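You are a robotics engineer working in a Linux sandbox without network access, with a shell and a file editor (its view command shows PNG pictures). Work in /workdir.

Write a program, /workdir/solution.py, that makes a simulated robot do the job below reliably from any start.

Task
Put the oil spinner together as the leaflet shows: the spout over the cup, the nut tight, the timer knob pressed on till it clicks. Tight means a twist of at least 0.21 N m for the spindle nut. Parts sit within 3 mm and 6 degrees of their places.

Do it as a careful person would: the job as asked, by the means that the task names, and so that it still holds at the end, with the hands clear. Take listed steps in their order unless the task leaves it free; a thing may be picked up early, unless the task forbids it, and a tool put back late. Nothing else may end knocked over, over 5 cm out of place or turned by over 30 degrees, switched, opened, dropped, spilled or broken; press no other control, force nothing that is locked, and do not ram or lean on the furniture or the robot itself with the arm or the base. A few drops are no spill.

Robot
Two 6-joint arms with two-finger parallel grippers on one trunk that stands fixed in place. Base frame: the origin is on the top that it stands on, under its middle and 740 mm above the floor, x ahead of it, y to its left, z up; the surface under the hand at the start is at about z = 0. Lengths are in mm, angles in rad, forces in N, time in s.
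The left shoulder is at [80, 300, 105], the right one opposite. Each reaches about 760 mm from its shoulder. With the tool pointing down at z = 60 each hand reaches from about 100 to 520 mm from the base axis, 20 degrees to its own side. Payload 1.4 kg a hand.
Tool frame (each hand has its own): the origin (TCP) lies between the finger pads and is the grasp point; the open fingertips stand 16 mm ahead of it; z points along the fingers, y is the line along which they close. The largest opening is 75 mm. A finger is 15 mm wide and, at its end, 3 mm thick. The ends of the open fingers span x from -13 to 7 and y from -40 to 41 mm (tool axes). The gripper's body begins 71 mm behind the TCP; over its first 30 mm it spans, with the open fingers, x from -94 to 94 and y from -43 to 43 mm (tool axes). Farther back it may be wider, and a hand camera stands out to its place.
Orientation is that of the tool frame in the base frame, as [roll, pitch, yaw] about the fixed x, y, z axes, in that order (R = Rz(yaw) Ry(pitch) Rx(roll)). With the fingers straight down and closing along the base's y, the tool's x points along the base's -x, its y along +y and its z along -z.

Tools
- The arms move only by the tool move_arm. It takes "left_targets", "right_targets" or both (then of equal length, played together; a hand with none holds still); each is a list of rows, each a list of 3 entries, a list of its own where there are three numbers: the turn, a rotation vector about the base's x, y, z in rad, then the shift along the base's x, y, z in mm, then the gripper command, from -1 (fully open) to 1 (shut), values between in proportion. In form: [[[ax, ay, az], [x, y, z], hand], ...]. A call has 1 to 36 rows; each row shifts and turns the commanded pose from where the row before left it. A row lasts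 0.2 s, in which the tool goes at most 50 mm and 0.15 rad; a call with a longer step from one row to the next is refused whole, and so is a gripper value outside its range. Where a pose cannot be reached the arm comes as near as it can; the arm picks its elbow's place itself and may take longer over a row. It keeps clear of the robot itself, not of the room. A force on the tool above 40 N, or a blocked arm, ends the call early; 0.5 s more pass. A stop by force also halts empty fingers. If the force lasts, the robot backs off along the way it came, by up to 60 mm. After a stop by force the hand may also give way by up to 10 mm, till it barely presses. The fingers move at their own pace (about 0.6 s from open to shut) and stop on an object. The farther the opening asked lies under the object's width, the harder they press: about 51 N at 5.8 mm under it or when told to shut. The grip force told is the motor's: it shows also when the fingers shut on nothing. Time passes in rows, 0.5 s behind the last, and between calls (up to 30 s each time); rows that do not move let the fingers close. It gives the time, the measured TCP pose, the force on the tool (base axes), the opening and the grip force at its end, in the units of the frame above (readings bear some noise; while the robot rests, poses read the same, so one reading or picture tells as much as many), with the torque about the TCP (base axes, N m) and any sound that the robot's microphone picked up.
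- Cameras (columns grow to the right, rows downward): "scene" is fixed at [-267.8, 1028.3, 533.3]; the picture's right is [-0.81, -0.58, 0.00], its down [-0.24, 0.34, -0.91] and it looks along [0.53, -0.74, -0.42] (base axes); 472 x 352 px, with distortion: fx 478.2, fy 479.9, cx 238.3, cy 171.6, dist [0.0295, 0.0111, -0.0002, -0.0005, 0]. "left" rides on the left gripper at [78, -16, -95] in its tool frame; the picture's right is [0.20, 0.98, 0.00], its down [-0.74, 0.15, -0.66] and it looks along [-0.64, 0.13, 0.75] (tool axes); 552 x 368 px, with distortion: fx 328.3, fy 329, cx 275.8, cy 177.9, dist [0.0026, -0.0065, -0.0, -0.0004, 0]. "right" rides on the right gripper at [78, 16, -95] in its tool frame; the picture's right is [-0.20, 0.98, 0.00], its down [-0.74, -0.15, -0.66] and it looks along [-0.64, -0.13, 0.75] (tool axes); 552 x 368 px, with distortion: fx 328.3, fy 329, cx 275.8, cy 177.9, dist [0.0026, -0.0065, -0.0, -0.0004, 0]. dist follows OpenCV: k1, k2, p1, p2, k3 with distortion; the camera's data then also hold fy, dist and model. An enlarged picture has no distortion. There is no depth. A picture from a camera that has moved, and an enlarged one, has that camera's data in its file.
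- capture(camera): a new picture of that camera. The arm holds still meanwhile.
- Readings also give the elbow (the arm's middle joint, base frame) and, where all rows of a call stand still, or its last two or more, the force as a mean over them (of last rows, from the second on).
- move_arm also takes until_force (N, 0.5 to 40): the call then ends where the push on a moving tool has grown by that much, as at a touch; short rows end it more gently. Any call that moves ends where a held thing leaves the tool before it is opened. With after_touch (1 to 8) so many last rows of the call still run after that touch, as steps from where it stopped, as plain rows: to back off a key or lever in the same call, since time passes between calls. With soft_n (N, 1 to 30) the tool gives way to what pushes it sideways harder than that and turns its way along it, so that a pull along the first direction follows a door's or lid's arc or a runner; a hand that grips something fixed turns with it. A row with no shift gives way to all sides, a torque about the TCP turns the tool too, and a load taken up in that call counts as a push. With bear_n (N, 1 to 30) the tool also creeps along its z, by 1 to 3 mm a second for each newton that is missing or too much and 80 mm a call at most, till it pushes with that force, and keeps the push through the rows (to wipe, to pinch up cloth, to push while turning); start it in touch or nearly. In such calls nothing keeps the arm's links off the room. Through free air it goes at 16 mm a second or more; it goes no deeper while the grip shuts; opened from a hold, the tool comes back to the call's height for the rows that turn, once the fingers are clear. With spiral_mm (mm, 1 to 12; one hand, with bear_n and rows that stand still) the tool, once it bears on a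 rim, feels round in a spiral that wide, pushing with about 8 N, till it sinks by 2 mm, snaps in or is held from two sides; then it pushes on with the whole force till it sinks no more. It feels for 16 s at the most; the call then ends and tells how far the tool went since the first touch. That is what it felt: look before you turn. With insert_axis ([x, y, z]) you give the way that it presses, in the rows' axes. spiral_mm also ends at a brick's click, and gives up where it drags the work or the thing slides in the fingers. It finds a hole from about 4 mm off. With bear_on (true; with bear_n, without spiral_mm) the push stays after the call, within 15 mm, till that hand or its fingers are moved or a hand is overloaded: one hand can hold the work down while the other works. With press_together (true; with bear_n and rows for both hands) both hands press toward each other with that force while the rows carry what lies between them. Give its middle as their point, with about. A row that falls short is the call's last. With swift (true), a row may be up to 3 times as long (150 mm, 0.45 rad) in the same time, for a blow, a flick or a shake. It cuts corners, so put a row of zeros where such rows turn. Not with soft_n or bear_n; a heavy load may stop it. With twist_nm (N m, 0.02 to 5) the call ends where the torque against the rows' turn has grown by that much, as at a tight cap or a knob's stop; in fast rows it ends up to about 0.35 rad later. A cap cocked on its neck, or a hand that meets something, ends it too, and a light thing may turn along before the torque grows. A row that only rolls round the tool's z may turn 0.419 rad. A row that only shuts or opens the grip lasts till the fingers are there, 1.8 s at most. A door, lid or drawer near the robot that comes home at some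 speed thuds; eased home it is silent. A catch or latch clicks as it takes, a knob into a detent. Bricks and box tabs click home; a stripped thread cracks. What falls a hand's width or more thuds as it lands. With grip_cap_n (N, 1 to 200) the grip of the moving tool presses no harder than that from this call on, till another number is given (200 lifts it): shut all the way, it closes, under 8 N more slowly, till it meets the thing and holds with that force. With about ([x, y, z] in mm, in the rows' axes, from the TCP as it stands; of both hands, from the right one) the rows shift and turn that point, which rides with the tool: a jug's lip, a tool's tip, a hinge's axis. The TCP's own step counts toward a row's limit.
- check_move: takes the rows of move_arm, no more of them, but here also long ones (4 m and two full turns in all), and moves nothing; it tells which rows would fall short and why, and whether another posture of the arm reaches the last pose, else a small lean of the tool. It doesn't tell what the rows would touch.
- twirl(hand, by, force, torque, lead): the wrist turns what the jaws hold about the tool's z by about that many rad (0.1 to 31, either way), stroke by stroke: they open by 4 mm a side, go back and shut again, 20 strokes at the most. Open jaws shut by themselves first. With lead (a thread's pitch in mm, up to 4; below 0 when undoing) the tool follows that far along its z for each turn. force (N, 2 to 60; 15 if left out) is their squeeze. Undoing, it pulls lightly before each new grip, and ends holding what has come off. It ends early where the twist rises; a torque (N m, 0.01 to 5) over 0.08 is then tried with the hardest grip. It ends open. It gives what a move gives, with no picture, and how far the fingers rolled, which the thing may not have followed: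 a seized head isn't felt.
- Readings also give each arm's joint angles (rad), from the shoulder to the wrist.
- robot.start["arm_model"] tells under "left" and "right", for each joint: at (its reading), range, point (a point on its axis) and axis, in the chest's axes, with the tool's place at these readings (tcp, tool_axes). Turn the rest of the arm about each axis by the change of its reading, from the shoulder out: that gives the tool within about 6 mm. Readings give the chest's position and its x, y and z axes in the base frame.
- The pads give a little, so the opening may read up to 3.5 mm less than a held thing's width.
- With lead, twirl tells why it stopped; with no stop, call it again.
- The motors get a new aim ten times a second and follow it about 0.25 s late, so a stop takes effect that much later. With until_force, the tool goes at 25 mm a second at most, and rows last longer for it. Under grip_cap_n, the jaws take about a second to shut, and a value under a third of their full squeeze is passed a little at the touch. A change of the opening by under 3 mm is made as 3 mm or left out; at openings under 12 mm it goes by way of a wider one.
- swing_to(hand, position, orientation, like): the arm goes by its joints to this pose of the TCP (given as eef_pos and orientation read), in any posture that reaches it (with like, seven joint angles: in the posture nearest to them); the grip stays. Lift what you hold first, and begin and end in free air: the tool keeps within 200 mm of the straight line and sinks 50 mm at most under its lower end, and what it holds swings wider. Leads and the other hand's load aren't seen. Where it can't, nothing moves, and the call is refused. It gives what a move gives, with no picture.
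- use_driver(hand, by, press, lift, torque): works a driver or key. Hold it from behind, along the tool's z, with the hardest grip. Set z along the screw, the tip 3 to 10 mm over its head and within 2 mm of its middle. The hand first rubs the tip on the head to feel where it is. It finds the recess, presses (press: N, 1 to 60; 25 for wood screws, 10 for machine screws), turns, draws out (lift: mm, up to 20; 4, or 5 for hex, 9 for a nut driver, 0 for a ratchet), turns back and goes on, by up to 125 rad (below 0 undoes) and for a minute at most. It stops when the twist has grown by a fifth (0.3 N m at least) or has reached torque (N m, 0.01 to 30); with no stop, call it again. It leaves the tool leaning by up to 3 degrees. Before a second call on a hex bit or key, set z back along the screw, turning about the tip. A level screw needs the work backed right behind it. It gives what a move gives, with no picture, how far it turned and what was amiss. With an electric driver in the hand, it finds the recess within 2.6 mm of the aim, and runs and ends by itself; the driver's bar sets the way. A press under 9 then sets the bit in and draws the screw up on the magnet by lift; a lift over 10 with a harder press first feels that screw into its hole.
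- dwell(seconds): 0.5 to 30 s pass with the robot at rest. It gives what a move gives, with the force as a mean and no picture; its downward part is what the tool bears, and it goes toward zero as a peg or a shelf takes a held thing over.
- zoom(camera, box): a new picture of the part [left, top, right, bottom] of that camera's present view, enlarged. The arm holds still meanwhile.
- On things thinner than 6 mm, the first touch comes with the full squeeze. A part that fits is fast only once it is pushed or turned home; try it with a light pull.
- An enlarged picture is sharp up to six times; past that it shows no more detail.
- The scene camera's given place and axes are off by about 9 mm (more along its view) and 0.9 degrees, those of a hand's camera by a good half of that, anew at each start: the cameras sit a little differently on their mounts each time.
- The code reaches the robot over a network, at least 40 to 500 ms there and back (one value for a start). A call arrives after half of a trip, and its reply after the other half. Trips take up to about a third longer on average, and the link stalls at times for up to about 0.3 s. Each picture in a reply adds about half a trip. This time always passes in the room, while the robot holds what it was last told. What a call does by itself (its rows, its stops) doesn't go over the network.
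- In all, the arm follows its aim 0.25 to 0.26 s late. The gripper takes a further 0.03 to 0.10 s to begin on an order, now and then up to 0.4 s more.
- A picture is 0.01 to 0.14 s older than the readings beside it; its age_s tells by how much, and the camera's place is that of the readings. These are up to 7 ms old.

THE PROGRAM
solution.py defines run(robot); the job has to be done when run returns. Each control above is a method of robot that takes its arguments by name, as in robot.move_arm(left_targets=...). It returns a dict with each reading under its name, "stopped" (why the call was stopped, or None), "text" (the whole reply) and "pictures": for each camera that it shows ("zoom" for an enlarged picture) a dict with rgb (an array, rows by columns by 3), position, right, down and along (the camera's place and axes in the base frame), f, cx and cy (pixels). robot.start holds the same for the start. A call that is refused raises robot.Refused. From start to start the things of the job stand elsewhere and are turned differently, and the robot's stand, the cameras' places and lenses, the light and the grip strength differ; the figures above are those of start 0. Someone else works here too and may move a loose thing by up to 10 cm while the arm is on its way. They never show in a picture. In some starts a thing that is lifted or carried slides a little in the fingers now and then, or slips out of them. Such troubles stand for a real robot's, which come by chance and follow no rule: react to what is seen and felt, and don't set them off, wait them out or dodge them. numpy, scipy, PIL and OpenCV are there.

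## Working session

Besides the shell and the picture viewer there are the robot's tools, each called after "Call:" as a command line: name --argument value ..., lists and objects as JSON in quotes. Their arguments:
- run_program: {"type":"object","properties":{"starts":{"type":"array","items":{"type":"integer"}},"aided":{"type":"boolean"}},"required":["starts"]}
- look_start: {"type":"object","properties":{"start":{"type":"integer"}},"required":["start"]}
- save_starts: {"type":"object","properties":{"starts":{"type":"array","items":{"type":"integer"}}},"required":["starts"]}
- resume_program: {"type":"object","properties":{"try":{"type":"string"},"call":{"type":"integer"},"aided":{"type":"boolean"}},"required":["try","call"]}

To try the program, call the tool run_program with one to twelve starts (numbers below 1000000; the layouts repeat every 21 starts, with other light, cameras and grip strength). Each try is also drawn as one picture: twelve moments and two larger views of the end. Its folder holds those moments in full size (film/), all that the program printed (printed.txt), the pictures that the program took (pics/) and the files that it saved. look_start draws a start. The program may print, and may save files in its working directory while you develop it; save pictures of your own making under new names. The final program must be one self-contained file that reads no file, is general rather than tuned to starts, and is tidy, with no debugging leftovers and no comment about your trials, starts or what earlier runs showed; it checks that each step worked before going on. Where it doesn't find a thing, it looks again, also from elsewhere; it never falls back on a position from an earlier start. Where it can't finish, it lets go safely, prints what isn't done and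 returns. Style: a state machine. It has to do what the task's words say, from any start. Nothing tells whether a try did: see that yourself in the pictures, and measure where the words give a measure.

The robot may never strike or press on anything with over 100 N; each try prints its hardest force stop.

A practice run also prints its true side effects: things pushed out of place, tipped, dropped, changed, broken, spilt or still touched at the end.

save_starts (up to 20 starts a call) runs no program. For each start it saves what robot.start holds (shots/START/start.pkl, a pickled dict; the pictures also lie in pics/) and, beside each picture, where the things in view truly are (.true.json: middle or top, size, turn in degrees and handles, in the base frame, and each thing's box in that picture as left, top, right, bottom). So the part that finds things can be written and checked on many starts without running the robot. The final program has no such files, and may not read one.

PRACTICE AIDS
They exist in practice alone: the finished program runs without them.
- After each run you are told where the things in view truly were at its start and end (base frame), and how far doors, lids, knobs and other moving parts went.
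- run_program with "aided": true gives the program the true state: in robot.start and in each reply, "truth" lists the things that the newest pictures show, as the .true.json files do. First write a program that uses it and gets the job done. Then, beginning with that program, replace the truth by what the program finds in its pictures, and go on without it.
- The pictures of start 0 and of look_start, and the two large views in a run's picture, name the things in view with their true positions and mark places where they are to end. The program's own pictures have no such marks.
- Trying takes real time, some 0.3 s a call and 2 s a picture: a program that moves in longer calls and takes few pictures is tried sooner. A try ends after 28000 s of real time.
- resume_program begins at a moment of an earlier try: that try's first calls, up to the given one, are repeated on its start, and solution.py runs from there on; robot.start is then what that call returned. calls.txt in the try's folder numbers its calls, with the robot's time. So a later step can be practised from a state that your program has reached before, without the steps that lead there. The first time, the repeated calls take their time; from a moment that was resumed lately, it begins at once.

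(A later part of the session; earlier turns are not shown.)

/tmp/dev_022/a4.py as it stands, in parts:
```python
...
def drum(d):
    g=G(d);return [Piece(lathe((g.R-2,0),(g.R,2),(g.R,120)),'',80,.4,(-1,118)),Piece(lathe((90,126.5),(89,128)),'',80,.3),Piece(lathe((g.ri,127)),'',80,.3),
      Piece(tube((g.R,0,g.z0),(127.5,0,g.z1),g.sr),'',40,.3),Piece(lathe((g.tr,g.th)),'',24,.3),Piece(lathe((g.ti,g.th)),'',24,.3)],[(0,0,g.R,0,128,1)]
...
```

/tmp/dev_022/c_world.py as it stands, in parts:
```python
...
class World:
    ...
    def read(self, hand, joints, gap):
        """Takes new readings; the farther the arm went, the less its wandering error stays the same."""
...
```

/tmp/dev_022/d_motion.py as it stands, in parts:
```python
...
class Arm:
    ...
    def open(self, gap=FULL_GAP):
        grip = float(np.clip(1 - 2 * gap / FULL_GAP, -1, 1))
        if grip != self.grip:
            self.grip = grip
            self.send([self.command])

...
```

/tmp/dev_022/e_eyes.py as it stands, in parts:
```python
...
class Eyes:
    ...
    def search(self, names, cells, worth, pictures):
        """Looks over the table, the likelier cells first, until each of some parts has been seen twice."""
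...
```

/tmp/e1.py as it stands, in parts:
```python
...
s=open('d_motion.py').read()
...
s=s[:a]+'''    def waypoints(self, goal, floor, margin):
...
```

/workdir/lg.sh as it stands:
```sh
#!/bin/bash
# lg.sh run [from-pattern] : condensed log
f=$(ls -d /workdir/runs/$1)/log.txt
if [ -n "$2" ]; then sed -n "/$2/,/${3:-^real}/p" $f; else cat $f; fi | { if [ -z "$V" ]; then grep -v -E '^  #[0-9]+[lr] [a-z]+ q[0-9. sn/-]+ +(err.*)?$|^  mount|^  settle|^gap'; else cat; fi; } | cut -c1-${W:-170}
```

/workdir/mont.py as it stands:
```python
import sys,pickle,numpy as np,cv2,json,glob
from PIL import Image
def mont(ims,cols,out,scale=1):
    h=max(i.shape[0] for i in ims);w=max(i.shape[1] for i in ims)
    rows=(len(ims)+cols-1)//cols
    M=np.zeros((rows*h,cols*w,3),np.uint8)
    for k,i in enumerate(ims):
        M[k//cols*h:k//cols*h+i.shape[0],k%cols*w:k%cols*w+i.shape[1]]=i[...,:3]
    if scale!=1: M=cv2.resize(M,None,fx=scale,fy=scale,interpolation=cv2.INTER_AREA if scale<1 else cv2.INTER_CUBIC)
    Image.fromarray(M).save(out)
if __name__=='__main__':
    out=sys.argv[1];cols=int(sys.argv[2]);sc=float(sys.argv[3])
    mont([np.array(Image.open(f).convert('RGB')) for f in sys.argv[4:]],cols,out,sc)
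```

```bash
cd /workdir; V=1 W=150 ./lg.sh 022_start40 "== carry drum" "== choose seal" | grep -v -E "settle|doubt|^gap| (cup|seal|hub|basket|nut|lid|knob|base) q" | head -50; grep -E "spout" runs/022_start40/log.txt | cut -c1-120 | head -30;  V=1 W=150 ./lg.sh 022_start29 "== enter lid" "== choose" | grep -v -E "settle|^gap| (cup|seal|hub|basket|nut|knob|spout) q" | head -50
```

```text
== carry drum #123 t286
  #126l drum q0.89 s2 n61 9/9/8  err [-3.7  7.1 -1.4] tilt 0.7/1 yaw 4.3
  #128l drum q0.94 s1 n58 10/10/8  err [-9.2 11.3 -1.5] tilt 0.8/1 yaw 8.3
  #129r drum q0.87 s10 n60 9/-/8  err [ 0.8  2.7 -2.5] tilt 0.8/1 yaw 0.0
  #131l drum q0.89 s3 n58 9/9/8  err [ 1.2  1.2 -2.7] tilt 0.6/1 yaw -6.3
  #132r drum q0.81 s1 n64 9/-/8  err [ 1.1  1.1 -2.3] tilt 0.5/1 yaw -6.2
align [ 0.4 -2.  -1.3 -0.5 -0.  -4.6] 0.2 ['base', 'drum']
spout views [(np.float64(0.0), 0), (np.float64(0.62), 25), (np.float64(0.37), -25), (np.float64(0.67), 45), (np.float64(0.63), -45), (np.float64(0.7),
  #137r drum q0.71 s3 n100 8/9/4/3  err [-3.8 -1.  -0.1] tilt 0.3/3 yaw -8.1
  #140r drum q0.64 s2 n89 7/9/4  err [-4.7 -1.8  1.1] tilt 0.1/3 yaw -8.5
  #140r spout q0.47 s3 n18 5 err [-4.7 -2.4  0.8] tilt 0.3/3 yaw -10.3
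  #144l drum q0.70 s3 n56 7/7/6  err [-1.6  4.9  2.1] tilt 0.4/3 yaw -10.7
  #145r drum q0.68 s9 n53 8/6/7  err [-1.2  5.4  1.8] tilt 0.9/3 yaw -10.7
== enter drum #145 t335
  #151l drum q0.75 s1 n57 8/8/7  err [-1.4  5.2  1.7] tilt 0.9/3 yaw -10.5
  #152r drum q0.77 s5 n35 9/-/7  err [-1.4  4.5  0.9] tilt 1.0/3 yaw -10.5
align [ 1.1  0.6 -0.1 -0.7 -0.6  0.1] 0.3 ['base', 'drum']
  #155l drum q0.73 s1 n57 7/8/7  err [-1.7  4.1  1.2] tilt 0.7/3 yaw -10.9
  #156r drum q0.74 s8 n35 10/-/7  err [-1.3  3.9  0.9] tilt 0.6/3 yaw -10.9
align [ 0.3  1.  -0.  -0.5 -0.2 -0.3] 0.3 ['base', 'drum']
descend -3 [-1.8 -2.7  5.3 -0.5 -0.7  0.3] F[-1.  -1.6  1.9] T[25. 41. 30.]
  #158l drum q0.69 s1 n55 7/6/8  err [-0.   3.8  0.2] tilt 0.9/2 yaw -11.3
  #159r drum q0.70 s3 n97 7/7/7  err [-0.4  2.8  0.4] tilt 1.2/2 yaw -11.3
entered [-0.4 -2.9 -9.5 -0.5 -1.   0.3]
== lower drum #159 t347
== check drum #161 t351
  #163l drum q0.80 s3 n92 8/9/8  err [ 0.1  2.8 -4.2] tilt 1.9/0 yaw -11.1
  #163l spout q0.50 s2 n26 5 err [ 0.7  1.5 -3.8] tilt 1.9/0 yaw -7.6
CHECK drum {'cup', 'base', 'spout', 'drum'} [ 0.9  1.8 -3.7  1.5 -1.2  4. ]
== choose drum #163 t354
== fetch seal #167 t367 left lean 25 m11 rest None
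== carry seal #178 t384
  #181l drum q0.78 s12 n57 7/9  err [ 1.2  2.  -3.2] tilt 1.6/0 yaw -7.5
  #183l drum q0.75 s3 n57 6/9  err [ 1.3  1.9 -2.9] tilt 1.4/0 yaw -7.5
  #184r drum q0.80 s6 n151 8/8/6  err [ 0.5  2.3 -2.2] tilt 1.2/0 yaw -7.5
== enter seal #184 t396
  #186l drum q0.81 s1 n73 8/9  err [ 0.5  2.3 -2.2] tilt 1.2/0 yaw -7.6
  #187r drum q0.78 s1 n153 8/8/6  err [ 0.5  2.2 -2.2] tilt 1.1/0 yaw -7.5
align [ 1.  -0.1 -1.1 -0.4 -1.8 -3.5] 0.2 ['base', 'seal']
descend 104.0 [ 1.4  0.8 -0.7 -0.6 -1.7 -3.6] F[ 1.2 -0.7  1.7] T[-1.  7. -4.]
  #189l drum q0.77 s2 n74 7/9  err [ 0.6  2.2 -2.2] tilt 1.0/0 yaw -7.5
  #190r drum q0.77 s1 n137 8/8/6  err [ 0.5  2.2 -2.2] tilt 1.0/0 yaw -7.5
entered [ 1.2  0.9 -9.9 -0.7 -1.4 -3.6]
== lower seal #190 t401
lowered 23 [ 0.4 -1.4 -0.2 -0.3 -0.2 -0.2] F[ 1.8 -0.4  1. ] T[ 1.  5. -4.]
== check seal #193 t409
  #196l drum q0.80 s11 n67 6/9/9/6  err [ 0.8  2.1 -2.2] tilt 0.7/0 yaw -7.4
CHECK seal {'seal', 'base', 'drum'} [-1.  -0.3 -0.2 -0.1 -1.4  0.1]
== choose seal #196 t414
  #107l spout q0.83 s1 n25 8 err [ 1.5  1.9 -1.8] tilt 0.3/0 yaw -0.4
  #109l spout q0.68 s5 n34 7 err [ 1.7  2.1 -1.5] tilt 0.3/0 yaw -0.2
  #112l spout q0.87 s0 n19 9 err [ 1.6  1.8 -1.6] tilt 0.3/0 yaw -0.3
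spout views [(np.float64(0.0), 0), (np.float64(0.62), 25), (np.float64(0.37), -25), (np.float64(0.67), 45), (np.float64(
  #140r spout q0.47 s3 n18 5 err [-4.7 -2.4  0.8] tilt 0.3/3 yaw -10.3
  #163l spout q0.50 s2 n26 5 err [ 0.7  1.5 -3.8] tilt 1.9/0 yaw -7.6
CHECK drum {'cup', 'base', 'spout', 'drum'} [ 0.9  1.8 -3.7  1.5 -1.2  4. ]
  #230l spout q0.80 s1 n18 8 err [ 0.2  1.7 -2. ] tilt 0.5/0 yaw -0.2
CHECK hub {'base', 'spout', 'drum', 'cup', 'hub'} [-0.9  1.3 -3.  -0.8  0.2  0.2]
  #390l spout q0.80 s0 n13 8 err [-0.3  1.3 -1.7] tilt 0.3/0 yaw -0.2
CHECK nut {'nut', 'spout', 'drum', 'cup', 'basket'} [ 0.7 -0.5 -1.7 -0.9 -2.4 -0.1]
  #411l spout q0.70 s4 n14 7 err [-0.3  1.5 -1.7] tilt 0.3/0 yaw -0.3
  #414l spout q0.90 s0 n10 9 err [-0.2  1.5 -1.7] tilt 0.3/0 yaw -0.2
  #421l spout q0.67 s4 n25 7 err [-0.2  1.5 -1.7] tilt 0.3/0 yaw -0.3
  #424l spout q0.76 s0 n12 8 err [-0.2  1.4 -1.7] tilt 0.3/0 yaw -0.3
  #430l spout q0.87 s0 n16 9 err [-0.3  1.4 -1.7] tilt 0.3/0 yaw -0.3
align [ 1.4 -0.4 -2.4  0.1 -0.3 -1.5] 0.5 ['base', 'lid', 'spout']
  #433l spout q0.87 s0 n16 9 err [-0.3  1.4 -1.7] tilt 0.3/0 yaw -0.2
align [ 0.2  0.3  1.4  0.2  0.1 -1.5] 0.4 ['base', 'lid', 'spout']
  #436l spout q0.90 s1 n17 9 err [-0.3  1.4 -1.7] tilt 0.3/0 yaw -0.3
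== enter lid #463 t873
  #465l drum q0.66 s1 n57 7/6  err [ 3.2 -0.2 -1.6] tilt 0.2/0 yaw -1.3
  #465l lid q0.56 s0 n116 6/7/4/7  err [ 3.9 -2.2 -0.8] tilt 0.3/0
  #466r base q0.73 s5 n53 8/5/-/-/-/5  err [ 2.8 -0.7 -0. ] tilt 0.0/0 yaw -0.2
  #466r drum q0.65 s1 n79 4/7/9  err [ 3.2 -0.2 -1.6] tilt 0.2/0 yaw -1.3
  #466r lid q0.69 s3 n69 5/2/8/6  err [ 3.7 -2.1  0.3] tilt 0.2/0
doubt [0.3 0.4 0.2 0.1 0.1 3.1]
align [ 0.1  0.   1.4  0.2 -0.  -0.5] 0.5 ['base', 'lid']
descend -1.5 [ 2.2  0.9  4.7  1.1 -0.6 -0.8] F[0.5 0.1 2.2] T[0. 8. 0.]
  #468l drum q0.35 s1 n53 3/4 REJ 
  #468l lid q0.54 s1 n127 7/5/3/7 REJ 
  #469r base q0.74 s1 n44 8/3/-/-/-/6  err [ 2.8 -0.7 -0. ] tilt 0.0/0 yaw -0.2
  #469r drum q0.54 s1 n79 3/4/9  err [ 3.2 -0.2 -1.6] tilt 0.2/0 yaw -1.3
  #469r lid q0.75 s1 n53 7/-/8/6  err [ 3.9  0.7 -0.3] tilt 3.2/3
entered [-3.4 -0.3 -4.2 -0.8  3.2  0.8]
== lower lid #469 t877
== check lid #472 t883
  #474l base q0.33 s1 n19 2/1/0/-/-/-/6/2 REJ 
  #474l drum q0.56 s4 n100 4/7/3  err [ 3.2 -0.3 -1.6] tilt 0.2/0 yaw -1.3
  #474l lid q0.73 s2 n98 7/6/7  err [ 2.7  0.6 -3.6] tilt 1.9/3
CHECK lid {'cup', 'drum', 'lid'} [-1.6  2.5 -0.   1.8  0.6  0.2]
== choose lid #474 t887
```

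```bash
cd /workdir; cat > /tmp/s.py <<'E'
import re,glob,numpy as np
rows=[]
for f in sorted(glob.glob('runs/02*_start*/log.txt')):
    t=open(f).read()
    for m in re.finditer(r'#(\d+)[lr] spout q([\d.]+) s(\d+) n(\d+).*yaw (-?[\d.]+)',t): rows.append((float(m[2]),int(m[4]),abs(float(m[5]))))
r=np.array(rows)
for a,b in ((.44,.5),(.5,.55),(.55,.6),(.6,.65),(.65,.75),(.75,1.1)):
    k=r[(r[:,0]>=a)&(r[:,0]<b)];print(a,len(k),'>1.5:',(k[:,2]>1.5).sum(),'>3:',(k[:,2]>3).sum())
for f in sorted(glob.glob('runs/02*_start*/log.txt')):
    t=open(f).read();out=f.split('/')[1]
    m=re.search(r'== enter lid.*?== choose',t,re.S)
    if m:
        for l in m[0].split('\n'):
            if l.startswith('entered'): out+=' E'+l[8:]
            if l.startswith('CHECK'): out+=' C'+l[l.index('['):]
    print(re.sub(' +',' ',out))
print()
for f in sorted(glob.glob('runs/02*_start*/log.txt')):
    t=open(f).read();out=f.split('/')[1]
    m=re.search(r'== enter drum.*?== choose',t,re.S)
    if m:
        c=False
        for l in m[0].split('\n'):
            if l.startswith('entered'): out+=' E'+l[8:]
            c|=l.startswith('== check')
            if c and ' spout q' in l: out+=' '+' '.join(l.split()[2:5])+' y'+l.split()[-1]
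            if l.startswith('CHECK'): out+=' C'+l[l.index('['):]
    print(re.sub(' +',' ',out))
E
python3 /tmp/s.py; cd runs/022_start40; python3 ../../mont.py /tmp/m.png 3 0.85 o137r.jpg o140r.jpg o163l.jpg ../022_start29/o469r.jpg ../022_start29/o474l.jpg ../022_start24/$(cd ../022_start24; grep -A8 "== check seal" log.txt | grep -o "#[0-9]*[lr] seal" | head -1 | sed -E 's/#([0-9]+[lr]).*/o\1.jpg/')
```

```text
0.44 7 >1.5: 1 >3: 1
0.5 19 >1.5: 3 >3: 2
0.55 26 >1.5: 7 >3: 4
0.6 35 >1.5: 5 >3: 2
0.65 149 >1.5: 15 >3: 5
0.75 167 >1.5: 5 >3: 1
020_start13 E[-0.4 -0.2 -8.1 -0.2 0.1 1.1] C[ 0.5 0.6 -1.5 0.2 -1.6 -0.1]
020_start14 E[ 2.6 0.4 -6.6 -0.3 -0.7 0.8] C[ 1.4 -0.9 -0.8 -0.3 -1.2 0. ]
020_start15 E[ 3. 0.6 6.5 -0.5 -2. 0.3] E[ 0. 2.3 2.4 0.7 -0.4 2.9] E[-0.4 3.2 5.8 0.9 -1.2 7.3] E[-0.5 1. 7.5 -1.2 0.2 -7.6] E[ 2.8 -0.3 5.2 0.7 -2.8 -11.8] E[ 5.8 8.2 9.9 0.3 -0.6 5.3] E[ 0.2 1. 10.1 2.8 -1.1 -1.5] C[ 4. -2. 3. -1.8 5.2 0. ] C[ 5.6 -5.4 3.9 -0.6 5.4 2.5] C[ 4.5 -3.9 4.4 -0.4 5.6 2.9]
020_start17 E[ 0.4 -2.2 -6.3 -0.4 -0.4 -0.2] C[-0.6 0.9 -2.5 1. 2.5 0.1]
020_start18 E[-0.1 -1.9 -6.6 -0.4 0.2 7.1] C[ 1.2 1.5 -1.6 -0.7 -1.3 -0.2]
020_start19 E[ 0.2 -0.1 -6.6 0.2 0.1 0.1] C[-2.2 0.9 0.8 0.3 -1.6 -0. ]
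020_start2 E[-0.3 -1.1 -6.5 -0.5 0.1 -0.6] C[-2.3 1.8 -1.5 -1.1 -1. -0.1]
020_start3 E[-6.5 -8.1 -2.2 -0.9 -0.2 -1.7] E[-1.9 -1.6 -2.5 -1.7 0.9 -1.1] E[ 0.3 -0.1 -7.4 -0.5 -2.4 -2.5] C[ 0.4 1.9 -2.1 1.7 -0.8 0. ]
020_start5 E[ 0.4 0.6 -6.3 0.5 0.2 -0.5] C[-0. 0.8 -0.6 -0.2 -1.4 -0.1]
020_start6
020_start7 E[-1.5 -0.3 -8.1 -0.1 1.2 -1.1] C[ 2.9 0.3 -2.5 -0.1 -1.4 0.5]
020_start8 E[ 0.4 0.7 -9.2 0.3 0.3 -0.5] C[ 0.7 -0.6 -1.2 -0. -1.4 -0.1]
021_start20 E[-1.8 0.7 -8.7 0.1 1. -2.2] C[ 1.6 -2.1 -3.2 -1.3 -0.6 0.2]
021_start23 E[ 1.1 -0.7 -2.9 -0. 0.6 1.7] E[-1.7 -2.1 -1.1 -1.2 0.8 1.1] E[-0.8 -0.6 -6.2 -0.3 0.1 -1.3] C[-2.1 2.7 0.3 -1.5 -0.3 0.4]
021_start27 E[ 0.5 -0.2 -5.9 -0.1 0.7 -1. ] C[-2.2 0.5 -0.4 0.2 -1.5 0.1]
021_start28 E[-1.4 1.4 -6.8 0.1 0.9 0.5] C[-0.9 -0.9 -0.9 -0.1 -1.5 0. ]
021_start34
021_start36
021_start38 E[-0.1 -1.7 -7.7 -0.4 0.1 -0.3] C[ 0.8 -0.4 -0.6 0. -1.4 -0.2]
022_start24
022_start26 E[ 0.2 0.6 -6.2 0.8 -0.3 1. ] C[-0.5 -0.4 0.5 0.3 -1.2 0.2]
022_start29 E[-3.4 -0.3 -4.2 -0.8 3.2 0.8] C[-1.6 2.5 -0. 1.8 0.6 0.2]
022_start34 E[-0.9 2.5 -7.5 0.8 0.3 0.7] C[-0.9 0.3 -2.1 1.6 1.9 -0.3]
022_start35 E[-1.7 -1.1 -6.5 0.2 0.2 0.1] C[-0.1 0.4 -1.4 -0.7 -1. 0.5]
022_start36 E[ 0.4 0.1 -3.8 0.6 -0.6 -0.3] C[-2.9 2. 0.5 -0.1 -1.2 -0.1]
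022_start39 E[-2.6 -2.8 -1.5 -1.7 1.8 -1.5] E[ 0. 1.8 -2. -1.1 1. -4. ] E[ 1. 2.4 -6.9 -0.1 -0.2 -5.6] C[-1.5 -0.3 -3.2 1.4 1.4 0.5]
022_start40 E[-0.8 0.3 -7.3 0.2 0.2 -1.4] C[ 0.9 1.6 -1.4 0.3 -1.4 0.4]
022_start41 E[-1.3 1.7 -7. -0.1 0.5 1.3] C[ 2.2 -1.9 -1.2 -0.5 -0.4 0.1]
022_start42 E[ 0.1 -0.5 -7.3 0.2 -0.5 -1.7] C[-1.9 -0.7 -1. 0.4 -1.3 -0.4]
022_start43 E[-0.4 1.3 -5. 0.9 0.3 2.9] C[ 1.4 0.4 -2.6 -0.5 -1.4 0.2]
022_start52 E[ 2.2 0.4 -7.9 -0.1 -0.4 2.5] C[-0.9 -2.7 0.5 -0.2 -1.5 0. ]

020_start13 E[ -0.3 0.9 -12.5 -0.2 -0.4 0.4] q0.76 s1 n27 y-1.0 C[ 1.5 -0.1 -1.9 0.1 -0.9 -0.5]
020_start14 E[ 0.1 0.2 -11.7 0.4 -0.3 0. ] q0.66 s3 n20 y0.4 C[ 1.7 0.3 -1.9 0.1 -1.1 0.1]
020_start15 E[ 0.1 0.7 -12.5 -0.2 -0.4 0.2] q0.67 s0 n27 y0.7 C[-0.5 -0.1 -2.8 -0.2 -0.5 0.2]
020_start17 E[ 0.8 -0.5 -12.1 -0. 0.8 0.5] q0.58 s5 n25 y-164.1 C[-0.8 1.4 -5.1 0.4 -0.7 20.7] C[-1. 2.3 -4.3 0. -0.7 20.8] C[-0.7 1.7 -4. 0.1 -0.7 21.3]
020_start18 E[ -0.4 -0.5 -14.7 0.8 -0.3 -0.2] q0.72 s3 n16 y-1.6 C[ 0.3 1.2 -2.3 1. -0.3 -1.3]
020_start19 E[ -0.2 0.2 -12.1 0.4 0.1 0.1] q0.72 s0 n29 y0.0 C[ 0.1 -0.7 -0.4 0.1 -0.2 -0.1]
020_start2 E[ 0.3 -0.2 -14.2 0. -0.1 -0.1] q0.75 s1 n18 y0.9 C[-0.3 -0.1 -3.5 0.3 -0.2 0.1]
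020_start3 E[ 0. -0.5 -11.3 0.3 0.9 0.2] q0.57 s1 n21 y0.9 C[-0.6 1. -0. 0. 0.1 1. ]
020_start5 E[ 0.5 -0.4 -12.9 -0.1 -0.1 -0.3] q0.79 s0 n31 y0.2 C[ 0.2 0.2 -1.2 -0.3 -0.4 -0. ]
020_start6 E[ -0. 0.9 -11.4 -0. 0.1 -0.1] q0.73 s1 n29 y1.8 C[ 0.5 2.3 -3.3 1. -0.3 1.5]
020_start7 E[ -0.5 -0.2 -14.6 0.3 0.1 0.1] q0.62 s0 n22 y0.6 C[ 0.1 0.3 -1. 0.1 0.3 0.5]
020_start8 E[ 0. 0.1 -8.4 0.7 0.1 -0.2] q0.67 s2 n30 y0.2 C[-0.7 -1. -0.7 -0.3 -0.6 1. ]
021_start20 E[ -1.4 -0.4 -11.2 0.5 0.6 0.3] q0.66 s3 n24 y-0.7 C[ 1.7 0.1 -2.1 0. -0.5 0.5]
021_start23 E[ 0.4 0.3 -12.8 0.1 0. 0.1] q0.66 s0 n18 y-0.3 C[-0.3 0.3 -0.2 -0.2 0.3 0.5]
021_start27 E[ 1.5 -0.5 -11.2 0.9 0.1 -0.3] q0.71 s1 n29 y-0.3 C[-0.8 1.3 -0.2 0.2 -0.3 0.2]
021_start28 E[ 0.2 0.7 -13.4 -0.1 -0. 0.4] q0.76 s1 n25 y0.5 C[ 0. -0.6 -0.1 -0.3 0.3 0. ]
021_start34
021_start36 E[ 0.6 0.3 -13. -0.1 0.2 -0.3] C[-0.2 0.2 -1.9 -0.2 -0.4 -0.1] C[ 0.2 0.3 -1.5 0.1 -0.3 0. ] C[ 0.4 0.3 -1.7 0. -0.4 -0.1]
021_start38 E[-0.4 -1.8 -4.7 -0.1 0.9 0.5] E[ -0.5 3.2 -11.4 0.5 0.2 2. ] q0.54 s1 n26 y0.1 C[-0.2 0.7 0.2 0.1 0.5 0.4]
022_start24 E[ 0.7 -0.4 -12.8 0.9 0.5 -0.4] q0.66 s3 n23 y-0.7 C[ 0.1 0.3 -0.7 0.3 -0.4 -0.5]
022_start26 E[ 0.6 -0.3 -9.9 0.1 -1.2 0.3] q0.79 s6 n21 y-0.2 C[ 3. -0.7 1. 0.5 -0.6 0.3]
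022_start29 E[ 0.2 0.7 -10.3 0.3 -0.4 -0.1] q0.67 s1 n29 y-0.2 C[ 0.1 -1.8 -2.5 0.3 -0.8 0.5]
022_start34 E[ -0.2 0.7 -13. -0.2 -0.7 -0.2] q0.74 s0 n24 y-0.3 C[ 0.7 0.4 -0.8 0.1 -0.4 -0.7]
022_start35 E[ -0.3 -0.1 -11.9 0.2 -0.2 -0.2] q0.68 s2 n26 y0.3 C[ 1.1 -1.1 -2.1 0. -0.5 -0.1]
022_start36 E[ 0.4 0.7 -11. -0.3 -0. -0.2] q0.75 s0 n28 y0.6 C[-0.7 0.3 -1.8 -0.4 -0.5 -0.6]
022_start39 E[ -0.5 -0.9 -12.3 0.5 0.2 0.4] q0.61 s1 n23 y-1.9 C[ 1.3 1.1 -2.9 1.1 -1.8 -1.4]
022_start40 E[-0.4 -2.9 -9.5 -0.5 -1. 0.3] q0.50 s2 n26 y-7.6 C[ 0.9 1.8 -3.7 1.5 -1.2 4. ]
022_start41 E[-0.8 -0.1 -8.8 1.1 0.1 0.1] q0.80 s1 n22 y-0.8 C[ 0.1 -0.3 -0.7 0. -0.3 0.5]
022_start42 E[ -0. 1.2 -13.4 -0.1 -0.1 -0.3] q0.66 s1 n27 y0.9 C[ 0.5 0. -3.2 -0.4 -0.9 -0.4]
022_start43 E[ 0.8 0.1 -14.7 -0.1 -0.1 0.2] q0.74 s1 n29 y-0.6 C[-0.2 0.9 -3.2 0.2 -0.4 -0.5]
022_start52 E[ 0.5 0.1 -9.5 -1. -0.8 0.3] q0.60 s2 n22 y-0.9 C[-0.8 0.4 -1.9 0.5 0.3 -0.2]
```

View /tmp/m.png

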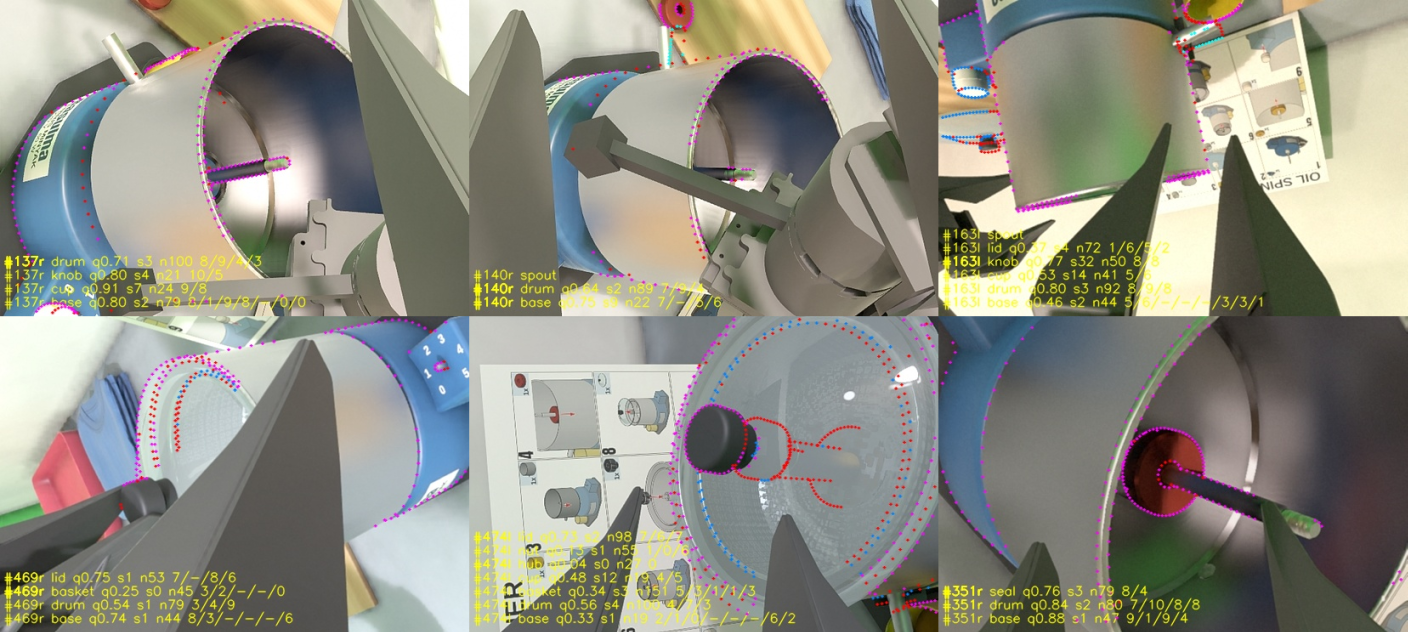

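```bash
cd /workdir; V=1 W=130 ./lg.sh 022_start24 "== enter seal" "no arm" | grep -v -E "settle|^gap| (cup|hub|basket|nut|lid|knob|spout) q" | head -50; V=1 W=120 ./lg.sh 022_start24 "== fetch cup #96" "== find_sp" | grep -v -E "settle|^gap| (seal|drum|hub|basket|nut|lid|knob|spout) q" | head -40
```

```text
== enter seal #338 t784
  #341r base q0.83 s3 n29 -/-/10/6  err [1.2 4.4 0. ] tilt 0.1/0 yaw -0.1
  #341r drum q0.79 s2 n61 7/9  err [ 1.1  4.5 -0.5] tilt 0.4/0 yaw -0.6
  #341r seal q0.85 s0 n74 9/5  err [ 0.4  3.9 -0.3] tilt 0.4/1
  #342l base q0.71 s0 n22 1/-/0/8  err [1.3 4.4 0. ] tilt 0.1/0 yaw -0.1
  #342l drum q0.68 s1 n144 7/6/7  err [ 1.1  4.5 -0.4] tilt 0.4/0 yaw -0.6
  #342l seal q0.81 s1 n38 8  err [0.7 4.  0.6] tilt 0.3/1
doubt [0.2 0.2 0.2 0.3 0.2 4.5]
align [-0.4  0.5  2.6  0.1  0.4 -1.7] 0.2 ['base', 'seal']
descend 104.0 [-1.   0.   0.5 -0.1  0.4 -1.8] F[1.1 0.3 1.4] T[ 1.  3. -3.]
  #344r base q0.94 s0 n24 -/-/9  err [1.3 4.4 0. ] tilt 0.1/0 yaw -0.1
  #344r drum q0.82 s1 n71 7/9  err [ 1.2  4.5 -0.5] tilt 0.4/0 yaw -0.6
  #344r seal q0.81 s1 n74 9/5  err [ 1.3  3.5 -0.3] tilt 0.4/1
  #345l drum q0.63 s1 n132 6/6/6  err [ 1.2  4.5 -0.5] tilt 0.5/0 yaw -0.7
  #345l seal q0.77 s0 n40 8  err [ 1.3  3.5 -0.3] tilt 0.4/1
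entered [-0.8 -0.2 -8.3 -0.3  0.4 -3.2]
== lower seal #345 t789
lowered 25 [-0.3 -0.2 -0.2  0.2  0.2  0.2] F[1.4 0.3 2.3] T[-1.  4. -4.]
== check seal #348 t798
  #351r base q0.88 s1 n47 9/1/9/4  err [1.3 4.4 0. ] tilt 0.1/0 yaw -0.1
  #351r drum q0.84 s2 n80 7/10/8/8  err [ 1.1  4.5 -0.5] tilt 0.4/0 yaw -0.6
  #351r seal q0.76 s3 n79 8/4  err [-1.5  2.9  0.3] tilt 4.5/0
CHECK seal {'drum', 'seal', 'base'} [-1.6 -0.   0.3 -2.2 -4.1  0.2]
  #354l base q0.69 s1 n60 3/1/7/8  err [1.3 4.5 0. ] tilt 0.1/0 yaw -0.1
  #354l drum q0.82 s2 n77 7/9/9  err [ 1.1  4.6 -0.5] tilt 0.4/0 yaw -0.6
  #354l seal q0.66 s9 n56 8/3  err [ 0.4  3.3 -1.6] tilt 4.6/0
CHECK seal {'base', 'drum', 'seal'} [ 0.4 -0.6 -1.6 -2.4 -4.   1.6]
  #357r base q0.74 s3 n54 7/1/8  err [1.3 4.5 0. ] tilt 0.1/0 yaw -0.1
  #357r drum q0.83 s2 n75 7/10/8/8  err [ 1.1  4.7 -0.5] tilt 0.3/0 yaw -0.6
  #357r seal q0.77 s1 n80 8/4  err [ 0.3  3.4 -1.6] tilt 5.1/0
CHECK seal {'base', 'drum', 'seal'} [ 0.3 -0.6 -1.6 -2.5 -4.5  1.5]
seal: it does not sit right
== recover seal #357 t818
== choose seal #359 t821
seal: no arm can bring it to its place
== fetch cup #96 t248 right lean 10 m22 rest None
  #99r cup q0.43 s3 n110 4/5 REJ 
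cup: it is no longer where it lay
== recover cup #99 t254
== choose cup #101 t256
  #105l cup q0.73 s2 n86 7/8  err [-1.1 -3.7 -5.9] tilt 1.0/10
  #107l base q0.64 s6 n63 7/7/-/-/3/0  err [-2.  -0.6  0.1] tilt 0.1/0 yaw -0.2
  #107l cup q0.69 s1 n80 6/8  err [-1.2 -3.9 -5.4] tilt 1.9/10
  #111r base q0.62 s1 n41 6/8/-/-/6/3  err [-1.5 -0.9  0. ] tilt 0.1/0 yaw -0.1
  #111r cup q0.53 s11 n110 5/6  err [-1.5 -3.2 -2.8] tilt 1.8/10
== fetch cup #111 t284 right lean 10 m22 rest None
  #114r cup q0.42 s4 n110 4/4 REJ 
cup: it is no longer where it lay
== recover cup #114 t289
== choose cup #115 t290
  #119l base q0.60 s3 n33 7/5  err [-1.2 -1.5  0. ] tilt 0.1/0 yaw -0.2
  #119l cup q0.70 s7 n104 6/8  err [-1.  -2.6  1.8] tilt 5.5/10
  #121l base q0.58 s1 n49 6/7/-/-/-/2  err [-1.3 -1.9  0. ] tilt 0.1/0 yaw -0.1
  #121l cup q0.74 s2 n90 7/8  err [-0.9 -1.6  1.8] tilt 5.9/10
  #125r base q0.66 s1 n85 7/8/7/-/6/4/-/8  err [-1.1 -2.8  0. ] tilt 0.1/0 yaw -0.1
  #125r cup q0.62 s27 n99 5/8 REJ 
cup: it is no longer where it lay
== recover cup #125 t320
== find_spinner cup #125 t320
```

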